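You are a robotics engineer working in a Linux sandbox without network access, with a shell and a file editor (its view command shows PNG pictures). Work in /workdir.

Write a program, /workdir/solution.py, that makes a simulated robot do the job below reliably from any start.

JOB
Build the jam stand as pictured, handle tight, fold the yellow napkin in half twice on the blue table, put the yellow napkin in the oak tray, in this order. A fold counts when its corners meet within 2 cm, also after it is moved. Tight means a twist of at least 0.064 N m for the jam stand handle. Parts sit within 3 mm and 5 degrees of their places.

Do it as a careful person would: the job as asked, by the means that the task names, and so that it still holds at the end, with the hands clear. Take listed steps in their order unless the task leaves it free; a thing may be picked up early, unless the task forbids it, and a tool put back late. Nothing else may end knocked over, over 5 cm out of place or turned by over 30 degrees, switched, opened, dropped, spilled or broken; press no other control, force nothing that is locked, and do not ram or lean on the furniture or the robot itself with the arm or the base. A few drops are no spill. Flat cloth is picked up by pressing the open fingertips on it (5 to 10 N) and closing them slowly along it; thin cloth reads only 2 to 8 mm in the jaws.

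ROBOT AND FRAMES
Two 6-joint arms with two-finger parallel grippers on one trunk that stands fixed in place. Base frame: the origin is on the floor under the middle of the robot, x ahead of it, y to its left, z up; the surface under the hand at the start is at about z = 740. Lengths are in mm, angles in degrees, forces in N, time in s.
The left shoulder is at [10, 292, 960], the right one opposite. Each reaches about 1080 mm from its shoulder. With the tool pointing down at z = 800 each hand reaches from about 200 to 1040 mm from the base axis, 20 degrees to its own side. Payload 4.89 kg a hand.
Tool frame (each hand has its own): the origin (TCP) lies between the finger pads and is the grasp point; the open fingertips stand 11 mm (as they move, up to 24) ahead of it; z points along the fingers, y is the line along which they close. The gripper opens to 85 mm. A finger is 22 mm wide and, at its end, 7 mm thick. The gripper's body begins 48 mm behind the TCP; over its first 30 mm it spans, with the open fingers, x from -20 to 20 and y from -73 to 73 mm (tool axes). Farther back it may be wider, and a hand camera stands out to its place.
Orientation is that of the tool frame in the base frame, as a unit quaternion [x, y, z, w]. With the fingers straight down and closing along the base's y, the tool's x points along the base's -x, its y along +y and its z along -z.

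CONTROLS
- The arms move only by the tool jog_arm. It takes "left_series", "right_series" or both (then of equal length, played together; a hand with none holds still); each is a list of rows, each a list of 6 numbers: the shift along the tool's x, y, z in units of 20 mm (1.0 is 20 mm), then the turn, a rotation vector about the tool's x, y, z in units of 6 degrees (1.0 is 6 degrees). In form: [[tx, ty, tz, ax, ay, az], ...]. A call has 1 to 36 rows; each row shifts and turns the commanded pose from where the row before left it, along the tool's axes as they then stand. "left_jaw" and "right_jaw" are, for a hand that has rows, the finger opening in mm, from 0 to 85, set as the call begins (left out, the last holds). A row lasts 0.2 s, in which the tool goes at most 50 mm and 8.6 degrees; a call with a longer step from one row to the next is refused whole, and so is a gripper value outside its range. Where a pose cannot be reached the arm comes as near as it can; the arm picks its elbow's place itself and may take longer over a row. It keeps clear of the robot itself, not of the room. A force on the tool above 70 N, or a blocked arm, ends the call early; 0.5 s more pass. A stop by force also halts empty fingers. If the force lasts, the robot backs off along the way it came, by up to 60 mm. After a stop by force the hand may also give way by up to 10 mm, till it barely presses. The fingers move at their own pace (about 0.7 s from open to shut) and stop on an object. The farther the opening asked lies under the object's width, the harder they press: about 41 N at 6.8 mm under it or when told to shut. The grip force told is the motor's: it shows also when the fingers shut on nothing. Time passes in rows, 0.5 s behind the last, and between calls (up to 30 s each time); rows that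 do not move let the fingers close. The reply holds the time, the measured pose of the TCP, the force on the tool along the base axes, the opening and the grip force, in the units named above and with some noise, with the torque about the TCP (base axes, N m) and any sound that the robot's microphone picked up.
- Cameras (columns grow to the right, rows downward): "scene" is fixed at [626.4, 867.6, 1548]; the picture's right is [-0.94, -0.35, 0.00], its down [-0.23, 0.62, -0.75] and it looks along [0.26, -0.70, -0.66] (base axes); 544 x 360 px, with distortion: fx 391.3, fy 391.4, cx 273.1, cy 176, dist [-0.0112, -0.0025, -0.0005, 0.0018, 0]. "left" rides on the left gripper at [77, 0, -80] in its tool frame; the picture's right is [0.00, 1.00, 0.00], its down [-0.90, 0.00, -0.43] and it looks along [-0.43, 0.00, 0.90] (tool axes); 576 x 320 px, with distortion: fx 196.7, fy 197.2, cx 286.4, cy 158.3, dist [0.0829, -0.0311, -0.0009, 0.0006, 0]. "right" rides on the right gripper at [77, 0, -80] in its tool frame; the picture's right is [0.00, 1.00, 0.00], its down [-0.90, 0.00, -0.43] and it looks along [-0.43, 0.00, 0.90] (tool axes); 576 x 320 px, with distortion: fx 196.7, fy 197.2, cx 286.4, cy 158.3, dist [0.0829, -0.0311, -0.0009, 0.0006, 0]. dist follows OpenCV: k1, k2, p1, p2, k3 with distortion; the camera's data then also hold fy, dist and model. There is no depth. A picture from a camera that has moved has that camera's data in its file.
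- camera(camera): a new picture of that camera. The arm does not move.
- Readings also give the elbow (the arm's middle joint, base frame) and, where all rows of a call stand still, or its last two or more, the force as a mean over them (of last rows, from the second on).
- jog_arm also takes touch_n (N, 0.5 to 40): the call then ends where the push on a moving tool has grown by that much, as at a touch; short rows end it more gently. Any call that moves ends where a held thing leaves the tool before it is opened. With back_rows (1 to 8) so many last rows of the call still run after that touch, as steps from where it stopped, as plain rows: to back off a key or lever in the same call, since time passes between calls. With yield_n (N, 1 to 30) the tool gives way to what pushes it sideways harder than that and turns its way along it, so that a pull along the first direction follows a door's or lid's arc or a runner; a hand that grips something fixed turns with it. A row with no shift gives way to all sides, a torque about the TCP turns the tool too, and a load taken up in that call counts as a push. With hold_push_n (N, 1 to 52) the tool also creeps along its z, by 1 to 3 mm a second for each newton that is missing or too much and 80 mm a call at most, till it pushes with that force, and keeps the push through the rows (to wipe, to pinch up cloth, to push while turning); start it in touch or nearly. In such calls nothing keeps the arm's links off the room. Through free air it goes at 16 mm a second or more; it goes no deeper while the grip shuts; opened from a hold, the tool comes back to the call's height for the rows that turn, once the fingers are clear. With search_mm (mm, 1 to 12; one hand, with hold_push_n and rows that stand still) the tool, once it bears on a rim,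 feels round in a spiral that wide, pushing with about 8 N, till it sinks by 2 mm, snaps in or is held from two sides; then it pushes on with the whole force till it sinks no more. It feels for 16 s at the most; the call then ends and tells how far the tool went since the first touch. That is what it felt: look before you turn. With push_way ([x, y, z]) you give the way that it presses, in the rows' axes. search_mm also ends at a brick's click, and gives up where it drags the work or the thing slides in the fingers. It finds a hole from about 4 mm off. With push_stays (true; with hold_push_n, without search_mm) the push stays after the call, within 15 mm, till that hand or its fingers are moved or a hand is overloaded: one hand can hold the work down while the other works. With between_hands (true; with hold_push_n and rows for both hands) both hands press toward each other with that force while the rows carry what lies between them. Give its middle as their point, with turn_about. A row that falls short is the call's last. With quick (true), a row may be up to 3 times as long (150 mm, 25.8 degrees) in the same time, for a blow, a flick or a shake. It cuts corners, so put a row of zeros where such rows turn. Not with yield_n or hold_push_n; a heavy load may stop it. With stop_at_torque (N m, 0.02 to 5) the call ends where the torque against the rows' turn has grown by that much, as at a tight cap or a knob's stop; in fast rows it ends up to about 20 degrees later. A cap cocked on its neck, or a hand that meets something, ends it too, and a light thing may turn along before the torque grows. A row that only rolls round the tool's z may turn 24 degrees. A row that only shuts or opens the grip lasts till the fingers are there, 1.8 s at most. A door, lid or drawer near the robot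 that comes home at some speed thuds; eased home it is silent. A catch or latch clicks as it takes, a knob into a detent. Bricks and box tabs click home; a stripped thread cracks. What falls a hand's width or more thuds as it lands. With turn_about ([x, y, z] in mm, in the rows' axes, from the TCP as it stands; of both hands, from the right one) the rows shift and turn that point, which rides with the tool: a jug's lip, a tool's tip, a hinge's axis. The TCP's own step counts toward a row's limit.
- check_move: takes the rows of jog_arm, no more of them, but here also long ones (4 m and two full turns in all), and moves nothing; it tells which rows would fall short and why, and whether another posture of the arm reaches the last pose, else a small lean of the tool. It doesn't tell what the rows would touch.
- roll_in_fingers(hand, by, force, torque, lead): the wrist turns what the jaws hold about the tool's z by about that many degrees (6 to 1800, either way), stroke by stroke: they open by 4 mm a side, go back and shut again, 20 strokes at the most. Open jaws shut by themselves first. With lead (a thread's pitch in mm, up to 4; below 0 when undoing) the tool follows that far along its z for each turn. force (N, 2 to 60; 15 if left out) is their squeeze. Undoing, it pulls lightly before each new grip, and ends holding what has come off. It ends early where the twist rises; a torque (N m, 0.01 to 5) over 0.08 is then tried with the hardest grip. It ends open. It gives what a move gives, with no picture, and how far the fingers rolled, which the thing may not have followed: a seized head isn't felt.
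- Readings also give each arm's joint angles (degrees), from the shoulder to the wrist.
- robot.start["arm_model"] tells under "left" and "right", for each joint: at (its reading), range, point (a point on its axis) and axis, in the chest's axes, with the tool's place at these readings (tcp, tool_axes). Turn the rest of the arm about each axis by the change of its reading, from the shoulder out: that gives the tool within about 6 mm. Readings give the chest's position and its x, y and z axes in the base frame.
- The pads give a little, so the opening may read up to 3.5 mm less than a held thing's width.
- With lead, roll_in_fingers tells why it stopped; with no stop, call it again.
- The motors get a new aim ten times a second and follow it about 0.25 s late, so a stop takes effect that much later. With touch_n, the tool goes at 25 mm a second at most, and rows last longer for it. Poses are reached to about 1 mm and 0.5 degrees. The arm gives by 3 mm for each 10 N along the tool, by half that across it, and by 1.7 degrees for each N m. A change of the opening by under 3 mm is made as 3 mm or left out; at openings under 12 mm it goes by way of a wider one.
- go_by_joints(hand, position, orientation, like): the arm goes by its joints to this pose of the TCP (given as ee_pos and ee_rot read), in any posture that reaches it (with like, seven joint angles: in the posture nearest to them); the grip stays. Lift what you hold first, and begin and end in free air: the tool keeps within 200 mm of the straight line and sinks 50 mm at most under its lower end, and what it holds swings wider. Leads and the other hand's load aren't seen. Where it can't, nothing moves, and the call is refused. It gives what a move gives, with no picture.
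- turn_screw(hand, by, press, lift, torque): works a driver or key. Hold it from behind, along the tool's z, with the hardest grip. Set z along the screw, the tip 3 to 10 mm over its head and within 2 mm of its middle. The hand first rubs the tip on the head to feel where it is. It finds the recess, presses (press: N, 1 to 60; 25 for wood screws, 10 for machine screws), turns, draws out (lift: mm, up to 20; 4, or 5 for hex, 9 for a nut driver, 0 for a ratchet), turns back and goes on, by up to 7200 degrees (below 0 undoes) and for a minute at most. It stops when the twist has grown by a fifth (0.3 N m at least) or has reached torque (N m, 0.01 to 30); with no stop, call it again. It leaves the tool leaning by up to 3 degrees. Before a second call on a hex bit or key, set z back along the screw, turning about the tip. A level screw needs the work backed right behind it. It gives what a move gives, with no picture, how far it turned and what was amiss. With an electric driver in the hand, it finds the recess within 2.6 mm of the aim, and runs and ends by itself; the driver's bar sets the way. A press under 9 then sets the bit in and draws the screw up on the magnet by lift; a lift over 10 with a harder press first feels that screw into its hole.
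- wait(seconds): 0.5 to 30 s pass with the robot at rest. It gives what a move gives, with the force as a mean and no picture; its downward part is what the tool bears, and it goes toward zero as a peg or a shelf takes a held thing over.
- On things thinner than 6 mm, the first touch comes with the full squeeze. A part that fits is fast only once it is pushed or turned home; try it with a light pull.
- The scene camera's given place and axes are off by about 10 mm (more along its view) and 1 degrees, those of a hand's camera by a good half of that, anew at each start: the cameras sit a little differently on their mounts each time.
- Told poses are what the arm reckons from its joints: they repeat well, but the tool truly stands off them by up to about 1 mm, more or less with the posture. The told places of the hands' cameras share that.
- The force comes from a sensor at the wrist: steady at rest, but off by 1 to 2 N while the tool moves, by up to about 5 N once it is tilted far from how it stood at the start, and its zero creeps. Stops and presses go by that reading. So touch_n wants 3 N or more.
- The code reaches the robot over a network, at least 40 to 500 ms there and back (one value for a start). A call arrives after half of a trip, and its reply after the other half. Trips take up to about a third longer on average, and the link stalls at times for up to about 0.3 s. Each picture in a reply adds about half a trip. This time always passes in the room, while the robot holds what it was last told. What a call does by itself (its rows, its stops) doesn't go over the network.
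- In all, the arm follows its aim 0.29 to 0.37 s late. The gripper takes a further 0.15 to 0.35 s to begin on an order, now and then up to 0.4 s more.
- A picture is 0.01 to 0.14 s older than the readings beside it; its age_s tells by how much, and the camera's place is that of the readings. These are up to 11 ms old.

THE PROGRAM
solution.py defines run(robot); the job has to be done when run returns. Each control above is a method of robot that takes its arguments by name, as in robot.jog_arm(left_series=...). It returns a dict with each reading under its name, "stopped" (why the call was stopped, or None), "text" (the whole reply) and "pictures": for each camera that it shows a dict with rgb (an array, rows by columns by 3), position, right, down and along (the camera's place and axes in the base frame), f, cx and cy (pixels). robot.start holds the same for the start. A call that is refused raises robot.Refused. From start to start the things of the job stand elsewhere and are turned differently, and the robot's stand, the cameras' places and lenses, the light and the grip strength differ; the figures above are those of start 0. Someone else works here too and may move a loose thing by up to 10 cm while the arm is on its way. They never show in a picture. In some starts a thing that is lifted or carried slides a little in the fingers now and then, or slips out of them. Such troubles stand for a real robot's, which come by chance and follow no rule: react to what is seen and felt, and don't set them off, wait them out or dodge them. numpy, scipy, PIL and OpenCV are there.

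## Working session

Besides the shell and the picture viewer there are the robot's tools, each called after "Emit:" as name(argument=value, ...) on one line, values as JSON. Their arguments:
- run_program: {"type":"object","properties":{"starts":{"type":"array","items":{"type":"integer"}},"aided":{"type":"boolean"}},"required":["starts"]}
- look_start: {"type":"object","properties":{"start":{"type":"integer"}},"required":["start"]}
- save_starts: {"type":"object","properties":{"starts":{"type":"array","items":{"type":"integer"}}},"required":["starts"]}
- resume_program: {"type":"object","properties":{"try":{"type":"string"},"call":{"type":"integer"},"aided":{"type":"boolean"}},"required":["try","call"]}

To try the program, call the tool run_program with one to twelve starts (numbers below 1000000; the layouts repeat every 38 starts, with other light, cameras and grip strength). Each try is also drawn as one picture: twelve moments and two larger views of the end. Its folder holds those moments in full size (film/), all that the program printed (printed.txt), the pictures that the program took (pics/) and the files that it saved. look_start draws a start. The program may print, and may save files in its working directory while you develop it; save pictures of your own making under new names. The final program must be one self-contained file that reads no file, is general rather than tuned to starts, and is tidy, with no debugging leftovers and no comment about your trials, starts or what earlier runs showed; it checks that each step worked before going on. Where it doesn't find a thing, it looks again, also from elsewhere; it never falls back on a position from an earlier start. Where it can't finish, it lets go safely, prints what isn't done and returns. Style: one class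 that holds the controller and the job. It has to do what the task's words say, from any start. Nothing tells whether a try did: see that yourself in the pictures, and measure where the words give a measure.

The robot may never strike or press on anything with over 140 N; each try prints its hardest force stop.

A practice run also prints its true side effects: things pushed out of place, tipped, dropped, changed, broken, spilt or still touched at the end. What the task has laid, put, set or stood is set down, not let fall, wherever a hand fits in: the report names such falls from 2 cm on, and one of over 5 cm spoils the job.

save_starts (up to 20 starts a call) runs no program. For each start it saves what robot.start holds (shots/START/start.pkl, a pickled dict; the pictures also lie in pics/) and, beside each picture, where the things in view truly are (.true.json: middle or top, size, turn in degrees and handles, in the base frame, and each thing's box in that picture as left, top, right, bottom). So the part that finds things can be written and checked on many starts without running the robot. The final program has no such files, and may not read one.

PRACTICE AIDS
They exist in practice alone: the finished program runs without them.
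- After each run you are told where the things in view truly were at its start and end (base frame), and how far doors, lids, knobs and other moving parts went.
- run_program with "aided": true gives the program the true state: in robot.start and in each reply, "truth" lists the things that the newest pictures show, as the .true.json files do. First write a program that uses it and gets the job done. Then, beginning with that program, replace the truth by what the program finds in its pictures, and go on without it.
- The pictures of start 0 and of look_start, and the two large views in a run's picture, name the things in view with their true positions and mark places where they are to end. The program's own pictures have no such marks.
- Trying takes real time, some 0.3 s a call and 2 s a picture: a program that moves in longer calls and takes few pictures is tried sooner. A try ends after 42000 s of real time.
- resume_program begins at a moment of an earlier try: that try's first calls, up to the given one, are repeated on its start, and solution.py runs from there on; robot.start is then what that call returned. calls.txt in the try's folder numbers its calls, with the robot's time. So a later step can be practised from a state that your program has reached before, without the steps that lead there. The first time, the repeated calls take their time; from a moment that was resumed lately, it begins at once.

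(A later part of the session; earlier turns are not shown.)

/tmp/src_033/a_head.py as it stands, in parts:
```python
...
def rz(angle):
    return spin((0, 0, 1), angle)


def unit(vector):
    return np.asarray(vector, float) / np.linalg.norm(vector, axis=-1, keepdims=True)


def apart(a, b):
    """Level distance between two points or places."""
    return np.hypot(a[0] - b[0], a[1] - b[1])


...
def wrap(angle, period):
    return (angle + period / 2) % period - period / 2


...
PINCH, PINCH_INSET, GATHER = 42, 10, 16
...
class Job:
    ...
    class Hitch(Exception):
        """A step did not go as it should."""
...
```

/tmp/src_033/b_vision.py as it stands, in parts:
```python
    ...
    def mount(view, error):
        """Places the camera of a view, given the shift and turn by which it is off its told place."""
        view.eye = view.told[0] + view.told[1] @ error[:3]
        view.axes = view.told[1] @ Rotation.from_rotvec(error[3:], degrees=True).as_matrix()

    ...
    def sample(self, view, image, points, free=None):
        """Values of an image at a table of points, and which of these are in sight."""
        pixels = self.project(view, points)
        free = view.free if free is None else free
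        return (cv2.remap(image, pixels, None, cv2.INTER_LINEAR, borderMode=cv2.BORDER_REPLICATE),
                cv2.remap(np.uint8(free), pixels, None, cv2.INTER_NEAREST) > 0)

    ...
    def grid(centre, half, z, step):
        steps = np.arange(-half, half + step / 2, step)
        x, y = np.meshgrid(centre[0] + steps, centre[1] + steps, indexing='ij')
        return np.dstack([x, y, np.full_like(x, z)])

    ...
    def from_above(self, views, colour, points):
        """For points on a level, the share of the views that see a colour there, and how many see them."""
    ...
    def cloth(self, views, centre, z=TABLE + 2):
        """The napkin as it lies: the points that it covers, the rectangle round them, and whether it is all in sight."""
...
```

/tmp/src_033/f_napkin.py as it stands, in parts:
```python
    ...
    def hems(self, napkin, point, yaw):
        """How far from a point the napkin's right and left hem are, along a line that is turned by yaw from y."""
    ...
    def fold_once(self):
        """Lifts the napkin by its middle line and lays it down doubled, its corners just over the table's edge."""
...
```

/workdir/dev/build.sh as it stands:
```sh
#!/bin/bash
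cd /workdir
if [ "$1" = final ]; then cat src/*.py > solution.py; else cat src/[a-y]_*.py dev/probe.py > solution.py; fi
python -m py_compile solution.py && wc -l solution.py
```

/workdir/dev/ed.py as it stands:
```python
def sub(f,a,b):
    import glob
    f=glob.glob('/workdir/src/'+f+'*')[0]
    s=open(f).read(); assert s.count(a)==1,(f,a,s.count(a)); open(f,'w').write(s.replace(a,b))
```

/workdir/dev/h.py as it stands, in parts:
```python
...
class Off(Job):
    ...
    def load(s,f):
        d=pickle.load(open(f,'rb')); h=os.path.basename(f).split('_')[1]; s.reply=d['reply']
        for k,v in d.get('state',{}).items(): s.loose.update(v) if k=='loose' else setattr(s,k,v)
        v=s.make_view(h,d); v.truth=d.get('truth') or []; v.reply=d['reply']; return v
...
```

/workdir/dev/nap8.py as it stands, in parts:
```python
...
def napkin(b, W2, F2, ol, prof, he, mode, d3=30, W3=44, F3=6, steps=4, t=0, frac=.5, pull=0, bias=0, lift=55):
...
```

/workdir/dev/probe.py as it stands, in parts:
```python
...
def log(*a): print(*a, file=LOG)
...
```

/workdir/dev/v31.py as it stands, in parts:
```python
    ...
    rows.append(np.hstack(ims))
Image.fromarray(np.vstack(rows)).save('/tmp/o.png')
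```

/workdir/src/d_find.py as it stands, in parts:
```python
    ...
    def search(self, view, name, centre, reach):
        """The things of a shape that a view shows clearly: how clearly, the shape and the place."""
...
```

```bash
cd /workdir/dev; cat > v33.py <<'E'
from h import *
C=np.array([[637,177],[679,-172],[1034,-129],[991,221.]]); c=C.mean(0); Y=6.996
def hemfit(j,views,nap):
    pts=j.grid(nap.centre,220,742,1.0)
    share,count=j.from_above(views,'cloth',pts)
    mask=np.uint8(share>.5); mask=cv2.morphologyEx(mask,cv2.MORPH_CLOSE,np.ones((5,5),np.uint8))
    ok=cv2.erode(np.uint8(count>0),np.ones((7,7),np.uint8))>0
    rim=(cv2.morphologyEx(mask,cv2.MORPH_GRADIENT,np.ones((3,3),np.uint8))>0)&ok
    P=pts[rim][:,:2]
    def res(q):
        l=(P-q[:2])@rz(q[2])[:2,:2]
        return (abs(l)-q[3:]/2).max(1)
    q0=np.r_[nap.centre[:2],nap.yaw,nap.size]; P=P[abs(res(q0))<5]
    return least_squares(res,q0,loss='soft_l1').x
out=[]
for d in sorted(glob.glob('../runs/03[1-3]_start*')):
    six=sorted(glob.glob(d+'/p*left_calibrate-fold_once.pkl')); two=sorted(glob.glob(d+'/p*t_fold_once.pkl'))
    if len(two)!=2: continue
    j=Off(); V2=[j.load(f) for f in two]; m=dict(j.mounting); blue=j.blue
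    V6=[]
    for f in six[-6:]:
        v=j.load(f); j.mount(v,m['left']); V6.append(v)
    j.table_edge=None
    n6=j.cloth(V6,(835,25)); n2=j.cloth(V2,(835,25))
    r=[]
    for V,n in ((V6,n6),(V2,n2),(V2[:1],n2),(V2[1:],n2)):
        q=hemfit(j,V,n); r+= [q[0]-c[0],q[1]-c[1],q[2]-Y,q[3],q[4]]
    out.append(r); print(d[8:],np.array(r).round(1),flush=True)
out=np.array(out); print(out.mean(0)); print(out.std(0)); np.save('/tmp/v33.npy',out)
E
time python v33.py
```

```text
031_start1000 [  0.9   1.   -0.2 356.1 345.1   1.3   0.7  -0.4 355.8 345.5   1.6   2.1  -0.3 355.3 344.7   1.2  -1.1  -0.4 356.1 347.4]
031_start1001 [  1.7   0.6  -0.1 357.4 346.6   1.4  -2.1  -0.5 356.  344.5   1.8   0.4  -0.4 357.3 346.2   0.6  -3.8  -0.1 354.9 344.8]
031_start1002 [ -0.8   1.9  -0.  356.1 345.5   0.4   0.7  -0.1 355.7 345.5   0.1   2.7  -0.1 356.5 346.    0.8  -1.4  -0.2 354.8 345.6]
031_start1003 [  0.3   1.2   0.  354.6 344.2   0.4   0.1  -0.4 355.8 347.1   2.4   1.9   0.6 355.3 345.1  -0.5  -0.   -0.1 356.2 348.1]
031_start1004 [  0.4   0.8  -0.1 356.2 345.7   1.   -0.9  -0.1 356.3 347.    1.9   1.6   0.4 356.4 345.7   0.8  -2.2  -0.  356.3 346.3]
031_start1005 [  0.1   0.6  -0.2 355.8 345.3   1.1  -0.8  -0.1 355.5 344.3   0.8   1.2  -0.2 356.  344.7   1.2  -2.3  -0.1 355.1 344.7]
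031_start1006 [ -0.   -0.6  -0.2 356.9 346.2   0.5  -1.2  -0.3 357.2 348.    1.1  -0.7   0.  357.6 348.4   0.4  -1.5  -0.2 356.8 347.1]
031_start1007 [  0.9  -0.9   0.  356.6 347.    1.3  -0.9  -0.2 355.5 347.7   2.6  -0.8   0.3 356.5 348.5   1.5  -1.4  -0.5 354.7 345.7]
031_start1008 [ -1.   -0.5  -0.1 355.2 345.1   0.   -1.4  -0.2 355.4 346.4  -0.   -0.6  -0.1 356.  346.9   0.5  -2.3  -0.3 354.8 344.8]
031_start1009 [  0.7   0.5  -0.1 357.3 346.4   0.9  -0.2  -0.2 356.9 349.4   1.7   0.7   0.2 357.5 348.1   1.5  -1.8  -0.5 356.3 346.7]
031_start1010 [ -1.2  -0.1   0.  355.4 345.4   0.2  -0.7   0.1 355.7 347.1  -0.1  -0.1   0.1 355.9 346.9   0.9  -1.3  -0.1 355.4 346.4]
031_start1011 [ -0.3   0.4  -0.1 357.1 346.1   0.7  -2.1  -0.  356.5 347.2   1.2  -0.2   0.3 357.2 348.6   0.6  -2.9   0.  355.8 345.9]
032_start1002 [ -0.7   2.    0.1 356.5 346.2   0.1   0.9   0.  356.3 347.2  -0.    2.4   0.1 357.4 347.1   0.6  -0.9  -0.1 355.  346.1]
032_start1003 [  0.5   1.1  -0.  355.4 344.8   0.1   0.3  -0.3 356.3 347.8   2.    2.1   0.6 355.9 345.4  -0.7   0.3  -0.2 356.8 348.7]
032_start1012 [  0.    1.    0.1 356.8 346.5   0.9  -0.6   0.1 356.  346.3   1.    1.3   0.3 357.1 347.2   0.7  -2.1   0.3 354.9 346.2]
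032_start1013 [ -0.7   1.   -0.1 356.9 346.2   0.3  -0.2  -0.1 356.5 347.1   0.8   2.3   0.5 357.2 345.8   0.9  -1.7  -0.2 355.8 346.5]
032_start1014 [ -1.2  -0.1  -0.1 355.7 345.4   1.1  -1.6   0.2 356.4 348.    1.    0.2   0.5 356.6 347.2   2.3  -3.   -0.2 356.1 345.4]
032_start1015 [ -1.1   0.8  -0.2 355.4 345.2  -0.1   0.1  -0.1 355.3 346.9   0.4   1.7   0.2 355.7 346.    0.   -1.2  -0.1 354.9 346.7]
032_start1016 [ -0.4  -0.1  -0.2 356.3 345.4   0.3   0.5   0.  355.9 346.   -0.5   1.7  -0.3 356.1 344.3   0.7  -0.9  -0.1 355.6 345.9]
032_start1017 [  0.3   1.5   0.  356.9 346.8   0.8   0.6  -0.1 355.9 347.    0.7   2.    0.1 356.6 346.4   1.2  -0.8  -0.1 355.5 346.9]
032_start1018 [ -0.9   2.    0.  355.3 345.    0.5   0.9   0.1 355.8 347.6  -0.    2.2  -0.1 355.9 346.    1.6  -1.8  -0.4 355.5 346.2]
032_start1019 [  0.9  -0.2  -0.1 355.8 345.2   1.4  -0.5  -0.2 356.2 347.    2.4   0.5   0.2 355.6 346.3   0.9  -0.8  -0.2 356.8 347.1]
032_start1020 [  1.1   0.1  -0.2 356.9 346.1   1.   -1.6  -0.5 356.2 346.5   2.1   1.    0.1 356.2 345.6   0.1  -2.7  -0.1 356.2 345.9]
032_start1021 [ -2.1   0.2  -0.1 355.  344.9   0.6  -0.4   0.4 355.1 347.5  -0.2   1.2   0.5 356.  345.7   2.8  -1.8  -0.4 354.4 345.7]
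033_start2000 [ -1.5   0.    0.1 355.7 345.4   0.8  -0.1   0.7 355.5 345.7   0.1   0.8   0.7 356.3 345.8   3.   -1.3  -0.1 354.6 343.1]
033_start2001 [  1.5   0.2  -0.2 357.6 346.6   1.5  -0.   -0.2 357.1 347.1   2.    1.5   0.  357.6 346.3   1.5  -1.4  -0.3 356.7 346.5]
033_start2002 [ -1.5   0.6  -0.1 355.8 345.7  -0.1  -0.2   0.1 356.8 346.9  -0.8   1.3   0.1 357.  346.8   0.7  -2.   -0.  356.6 347.3]
033_start2003 [ -1.1  -0.3  -0.1 354.8 344.4  -0.4  -0.5  -0.2 355.5 346.2   0.2   0.5   0.1 355.8 345.7  -0.5  -1.3  -0.2 355.2 346.2]
033_start2004 [  1.   -0.4  -0.1 357.1 346.5   1.   -1.9  -0.5 356.3 347.4   2.8   0.1   0.3 357.1 347.4   0.1  -3.   -0.1 355.6 345.9]
033_start2005 [ -0.1   0.5  -0.1 357.1 346.4   1.8  -0.    0.3 355.9 345.2   0.7   1.6   0.3 357.3 345.9   3.1  -1.5   0.  355.  344.8]
033_start2006 [  0.3  -0.   -0.  356.4 345.8   0.2  -0.9  -0.3 356.6 347.2   1.4   0.    0.3 357.2 347.    0.   -1.3  -0.3 356.1 346.8]
033_start2007 [ -0.5   0.5  -0.2 355.1 344.5   0.9  -0.7  -0.1 355.6 345.2   0.4   1.2  -0.1 355.5 345.    1.4  -2.3  -0.1 355.6 346.3]
033_start2008 [ -0.5  -0.1  -0.1 356.9 346.4   0.8  -1.1   0.  356.3 347.5   0.5   0.8   0.1 356.8 347.6   1.8  -2.5  -0.4 355.7 345.8]
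033_start2009 [  1.    1.2   0.  356.2 346.1   1.4   0.4  -0.  356.1 347.2   1.7   1.9   0.3 356.2 346.2   2.3  -1.8  -0.4 356.2 346.6]
033_start2010 [  0.   -0.6   0.  357.3 346.9   0.5  -1.6  -0.  356.4 347.3   1.1   0.    0.5 357.5 347.1   1.1  -2.5  -0.2 355.5 346. ]
[ -0.12   0.45  -0.07 356.22 345.75   0.7   -0.48  -0.08 356.08 346.78   1.     1.04   0.17 356.52 346.39   1.    -1.73  -0.19 355.65 346.17]
[0.92 0.74 0.09 0.81 0.74 0.53 0.84 0.25 0.5  1.03 0.94 0.94 0.26 0.69 1.08 0.92 0.83 0.16 0.69 1.01]
real	0m34.422s
user	0m30.821s
sys	0m4.690s
```

```bash
cd /workdir/dev; cat x3.py | head -50; cat inj3.py | head -40; cat nap13.py
```

```text
class Exp(Probe):
    def build_stand(self):
        v = VARS[which(self.robot)]; log('VAR', v); globals().update(v)
        self.calibrate('right')
    def pinch_up(self, points, turns):
        Job.pinch_up(self, points, turns)
        mid=np.array([835.25,24.25,0]); ex=unit([354.5,43.5,0]); ey=np.array([-ex[1],ex[0],0])
        log('GOT', [(round((points[h] - mid) @ ex, 1), round((points[h] - mid) @ ey, 1), self.width(h)) for h in HANDS], round(self.table_edge, 1))
def run(robot):
    j = Exp(robot)
    try: j.do()
    except Exception: log('FAILED', traceback.format_exc()); print(traceback.format_exc()[-300:])
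    log('END', j.reply['time_s'])
# dev only: forced spoon drop, pot laid on its side; fold-2 variants; the napkin is done whatever became of the stand
VARIANTS = [(-1, 0, ((-35, 0, 0), (-50, 0, 60))), (3, 6, ((-35, 0, 0), (-50, 0, 60))), (1, 3, ((-8, 40, 3), (-50, 45, 60)))]
class Inj(Probe):
    drop_in = None
    def peek(self):
        got = self.robot.camera(camera='scene'); self.calls += 1
        for t in got.get('truth') or []:
            if t['name'] == 'yellow napkin': log('   PEEK', np.array(t['own_corners']).astype(int).tolist())
    def stance(self, *a):
        r = Job.stance(self, *a); log('   STANCE', a, r[0][:, 2] * 100, r[1], [(t['centre'], t['yaw'], t.get('tilt')) for t in self.truth if t['name'] == 'jam spoon']); return r
    def grip(self, name, *a):
        Probe.grip(self, name, *a)
        kind = 'pot' if name in ('marmalade', 'raspberry') else name
        self.drop_in = None
        if kind in self.drops and self.rng.random() < (1 if self.seen.get(kind) else 0.5):
            self.drops.remove(kind)
            if kind == 'spoon': self.drop_in = int(self.rng.choice([2, 3, 4, 5, 7, 9, 12])); log('INJECT drop', name, 'after rows', self.drop_in)
            else: self.topple = True
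        self.seen[kind] = 1
    topple = False
    def bring(self, *a):
        if self.topple:
            self.topple = False; log('INJECT topple')
            p, R = self.held.taken
            for _ in range(30):
                S = rz(self.rng.uniform(-60, 60)) @ ry(-52) @ DOWN; q = np.array([self.rng.uniform(760, 830), self.rng.uniform(-330, -200), 800.])
                if self.room([(q - 15 * UP, S)], 70)[0] > 4: break
            else: q = p + 8 * UP; S = ry(-52) @ DOWN
            self.travel(q + 20 * UP, S); self.go('right', q, S); self.stay(['right'], jaw=75); self.go('right', q - 60 * S[:, 2] + 30 * UP, S)
            self.held = None; raise self.Hitch('injected topple')
        return Probe.bring(self, *a)
    def jog(self, rows, jaw, **o):
        if self.held and self.drop_in is not None and 'right' in rows and 'touch_n' not in o:
            if len(rows['right']) >= self.drop_in:
                k, self.drop_in = self.drop_in, None
                Probe.jog(self, {'right': rows['right'][:k]}, jaw, **o)
                Probe.jog(self, {'right': [STILL] * 2}, self.held.width + 9)
                Probe.jog(self, {'right': [STILL] * 2}, max(self.held.width - 11, 0))
                raise self.Hitch('injected drop')
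            self.drop_in -= len(rows['right'])
import sys,glob,re,numpy as np,ast
rows=[]
for d in sorted(glob.glob(f'../runs/{sys.argv[1]}_start*')):
    L=open(d+'/log.txt').read().split('\n'); v=[l for l in L if l.startswith('VARIANT')][0]
    C=[np.array(ast.literal_eval(re.search(r'\[\[.*\]\]',l).group())) for l in L if 'PEEK' in l or 'NAP ' in l]
    C=[c for c in C if np.linalg.norm(c[0]-c[1])<60]
    pre=[c for c in C if c[0,0]<650]; post=[c for c in C if c[0,0]>650]
    sp=lambda c:max(np.linalg.norm(a-b) for a in c for b in c)
    rows.append((v,d[-4:],' | '.join('A%d,%d,%d B%d,%d,%d'%(*(c[0]-(600,200,740)),*(c[1]-(600,200,740))) for c in pre[:4]),'spread %.0f -> %.0f'%(sp(pre[-1]),sp(post[-1]) if post else -1)))
for r in sorted(rows): print(*r)
```

```bash
cd /workdir/dev; cat > v34.py <<'E'
from h import *
import time
C=np.array([[637,177],[679,-172],[1034,-129],[991,221.]]); c=C.mean(0); Y=6.996
out=[]
for d in sorted(glob.glob('../runs/03[1-3]_start*')):
    six=sorted(glob.glob(d+'/p*left_calibrate-fold_once.pkl')); two=sorted(glob.glob(d+'/p*t_fold_once.pkl'))
    if len(two)!=2: continue
    j=Off(); V2=[j.load(f) for f in two]; m=dict(j.mounting); blue=j.blue
    V6=[]
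    for f in six[-6:]:
        v=j.load(f); j.mount(v,m['left']); V6.append(v)
    j.table_edge=None
    r=[]
    for V in (V6,V2):
        n=j.cloth(V,(835,25)); t=time.time()
        for q in (0.2,0.5,1):
            r.append(min(n.yaw+np.arange(-1.5,1.5,.1),key=lambda a: np.ptp(np.percentile(n.points@rz(a)[:2,:2],[q,100-q],axis=0),axis=0).sum())-Y)
    out.append(r)
out=np.array(out); print(out.mean(0)); print(out.std(0)); print(abs(out).max(0), time.time()-t)
E
time python v34.py
```

```text
[-0.04 -0.03 -0.34 -0.03  0.09  0.53]
[0.09 0.17 0.65 0.22 0.24 0.51]
[0.2  0.37 1.29 0.58 0.68 1.38] 0.06506562232971191
real	0m33.188s
user	0m29.616s
sys	0m4.731s
```

```bash
cd /workdir/dev; cat > v35.py <<'E'
from h import *
import re
from PIL import Image
C=np.array([[637,177],[679,-172],[1034,-129],[991,221.]]); c=C.mean(0)
u=unit(C[2]+C[3]-C[0]-C[1]); w=np.array([-u[1],u[0]])
ims=[]
for d in sorted(g for a in sys.argv[1:] for g in glob.glob(f'../runs/{a}_start*')):
    fs=sorted(glob.glob(d+'/*look_at_napkin-fold_once*'))
    if not fs: continue
    L=open(d+'/log.txt').read().split('\n'); k=[k for k,l in enumerate(L) if 'pinch_up' in l][1]
    P=np.array(eval(re.search(r'\[.*?\]',L[k]).group())[:2])-c
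    j=Off(); v=j.load(fs[0])
    pts=j.grid((685,-110),105,742,0.8)[::-1,::-1][:,40:220]
    im=j.sample(v,v.rgb,np.ascontiguousarray(pts))[0].astype(np.uint8).copy()
    ims.append((176+P@w,cv2.putText(im,'%s %.1f %.1f'%(d.split('start')[1],P@u,176+P@w),(2,14),0,.5,(0,0,0),1)))
ims=[i for _,i in sorted(ims,key=lambda x:x[0])]
n=10; ims+=[ims[0]*0]*(-len(ims)%n)
Image.fromarray(np.vstack([np.hstack(ims[k:k+n]) for k in range(0,len(ims),n)])).save('/tmp/o.png')
E
python v35.py 029 031 032 033
```

```text
(no output)
```

View /tmp/o.png

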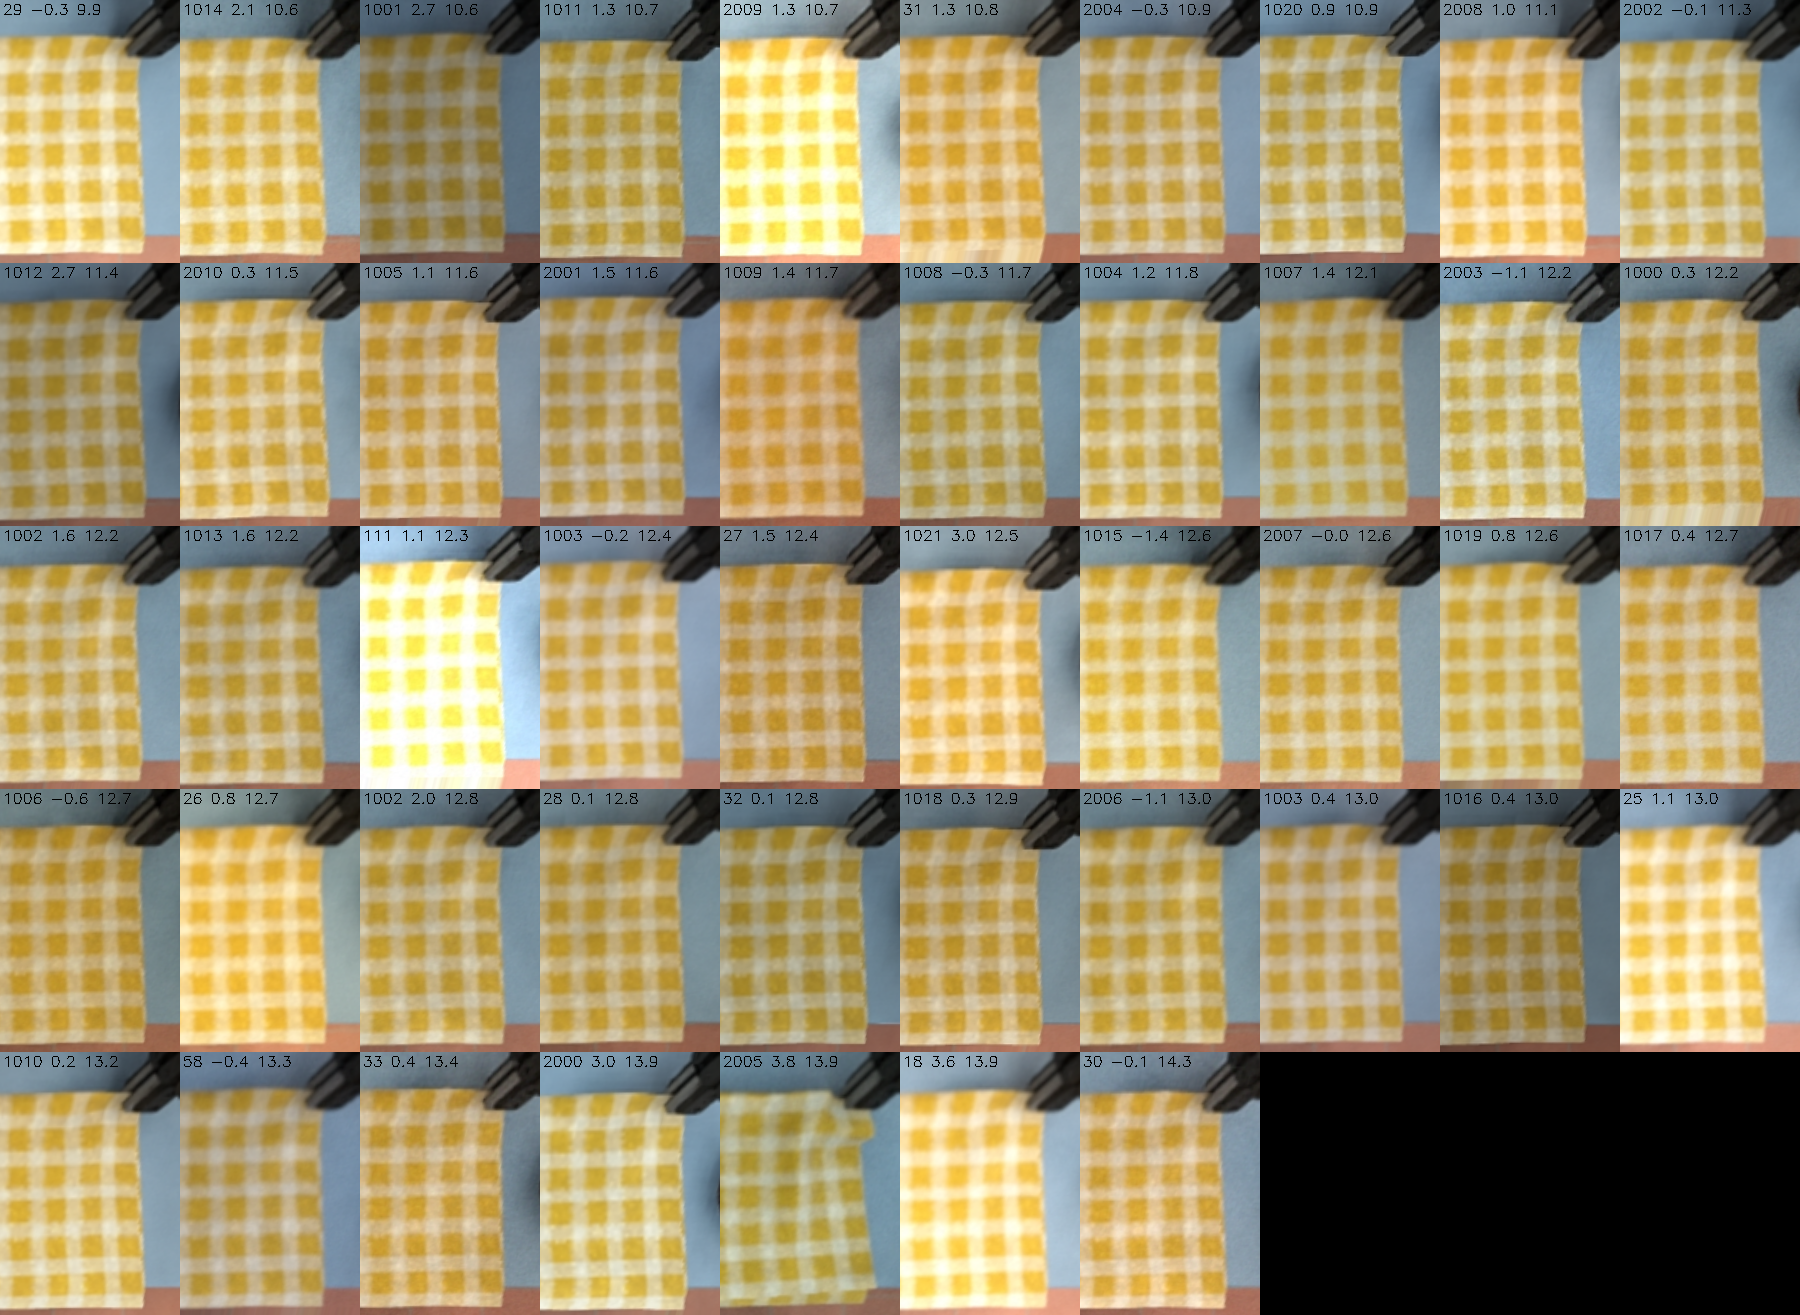

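```bash
cd /workdir/dev; cat > e61.py <<'E'
from ed import sub
sub('b_', '''        yaw = wrap(cv2.minAreaRect(np.float32(covered))[2], 90)
        low, high = np.percentile(covered @ rz(yaw)[:2, :2], [0.5, 99.5], axis=0)
        return SimpleNamespace(points=covered, centre=rz(yaw) @ np.r_[(low + high) / 2, z], yaw=yaw,
                               size=(high - low) / 0.99, whole=(count[border] > 0).mean() > 0.97)
''', '''        yaws = wrap(cv2.minAreaRect(np.float32(covered))[2], 90) + np.arange(-1, 1, 0.1)
        boxes = [(yaw, *np.percentile(covered @ rz(yaw)[:2, :2], [0.2, 99.8], axis=0)) for yaw in yaws]
        yaw, low, high = min(boxes, key=lambda box: (box[2] - box[1]).sum())
        return SimpleNamespace(points=covered, centre=rz(yaw) @ np.r_[(low + high) / 2, z], yaw=yaw,
                               size=(high - low) / 0.996, whole=(count[border] > 0).mean() > 0.97)
''')
sub('f_', '''            if apart(self.napkin.centre, napkin.centre) < 8:
                break
        centre, yaw, edge, hang = self.napkin.centre, self.napkin.yaw, self.table_edge, napkin.size[0] / 2 - GATHER
''', '''            if apart(self.napkin.centre, napkin.centre) < 5 and abs(self.napkin.yaw - napkin.yaw) < 1.2:
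                break
        else:
            raise self.Hitch('the napkin does not lie still')
        centre, yaw = (self.napkin.centre + napkin.centre) / 2, napkin.yaw
        edge, hang = self.table_edge, napkin.size[0] / 2 - GATHER
''')
sub('a_', 'PINCH, PINCH_INSET, GATHER = 42, 10, 16', 'PINCH, PINCH_INSET, GATHER = 42, 9, 16')
E
python e61.py; cat > v36.py <<'E'
from h import *
C=np.array([[637,177],[679,-172],[1034,-129],[991,221.]]); c=C.mean(0); Y=6.996
u=unit(C[2]+C[3]-C[0]-C[1]); w=np.array([-u[1],u[0]])
out=[]
for d in sorted(glob.glob('../runs/03[1-3]_start*')+glob.glob('../runs/029_start*')):
    six=sorted(glob.glob(d+'/p*left_calibrate-fold_once.pkl')); two=sorted(glob.glob(d+'/p*t_fold_once.pkl'))
    if len(two)!=2: continue
    j=Off(); V2=[j.load(f) for f in two]; m=dict(j.mounting); edge=j.table_edge
    V6=[]
    for f in six[-6:]:
        v=j.load(f); j.mount(v,m['left']); V6.append(v)
    j.table_edge=None; a=j.cloth(V6,(740,85)); j.table_edge=edge; b=j.cloth(V2,a.centre)
    centre,yaw=(a.centre+b.centre)/2,a.yaw
    left, right = (j.hems(j.cloth([view], centre), centre, yaw)[side] for view, side in zip(V2, (1, 0)))
    P=[(centre+t*rz(yaw)[:,1])[:2]-c for t in (left-9,right+9)]
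    out.append([apart(a.centre,b.centre),a.yaw-b.yaw,*a.size,P[0]@u,P[1]@u,176-P[0]@w,176+P[1]@w])
out=np.array(out); print(len(out)); print(out.mean(0)); print(out.std(0)); print(out.min(0)); print(out.max(0))
E
python v36.py
```

```text
47
[  1.23   0.01 356.93 347.87   0.5    0.4   13.01  11.55]
[0.72 0.22 0.76 0.64 0.74 0.68 0.76 0.93]
[  0.16  -0.48 355.2  346.32  -0.94  -0.93  11.08   9.28]
[  2.86   0.4  358.17 349.06   2.24   1.87  14.26  13.68]
```

```bash
cd /workdir; dev/build.sh
```

```text
1337 solution.py
```

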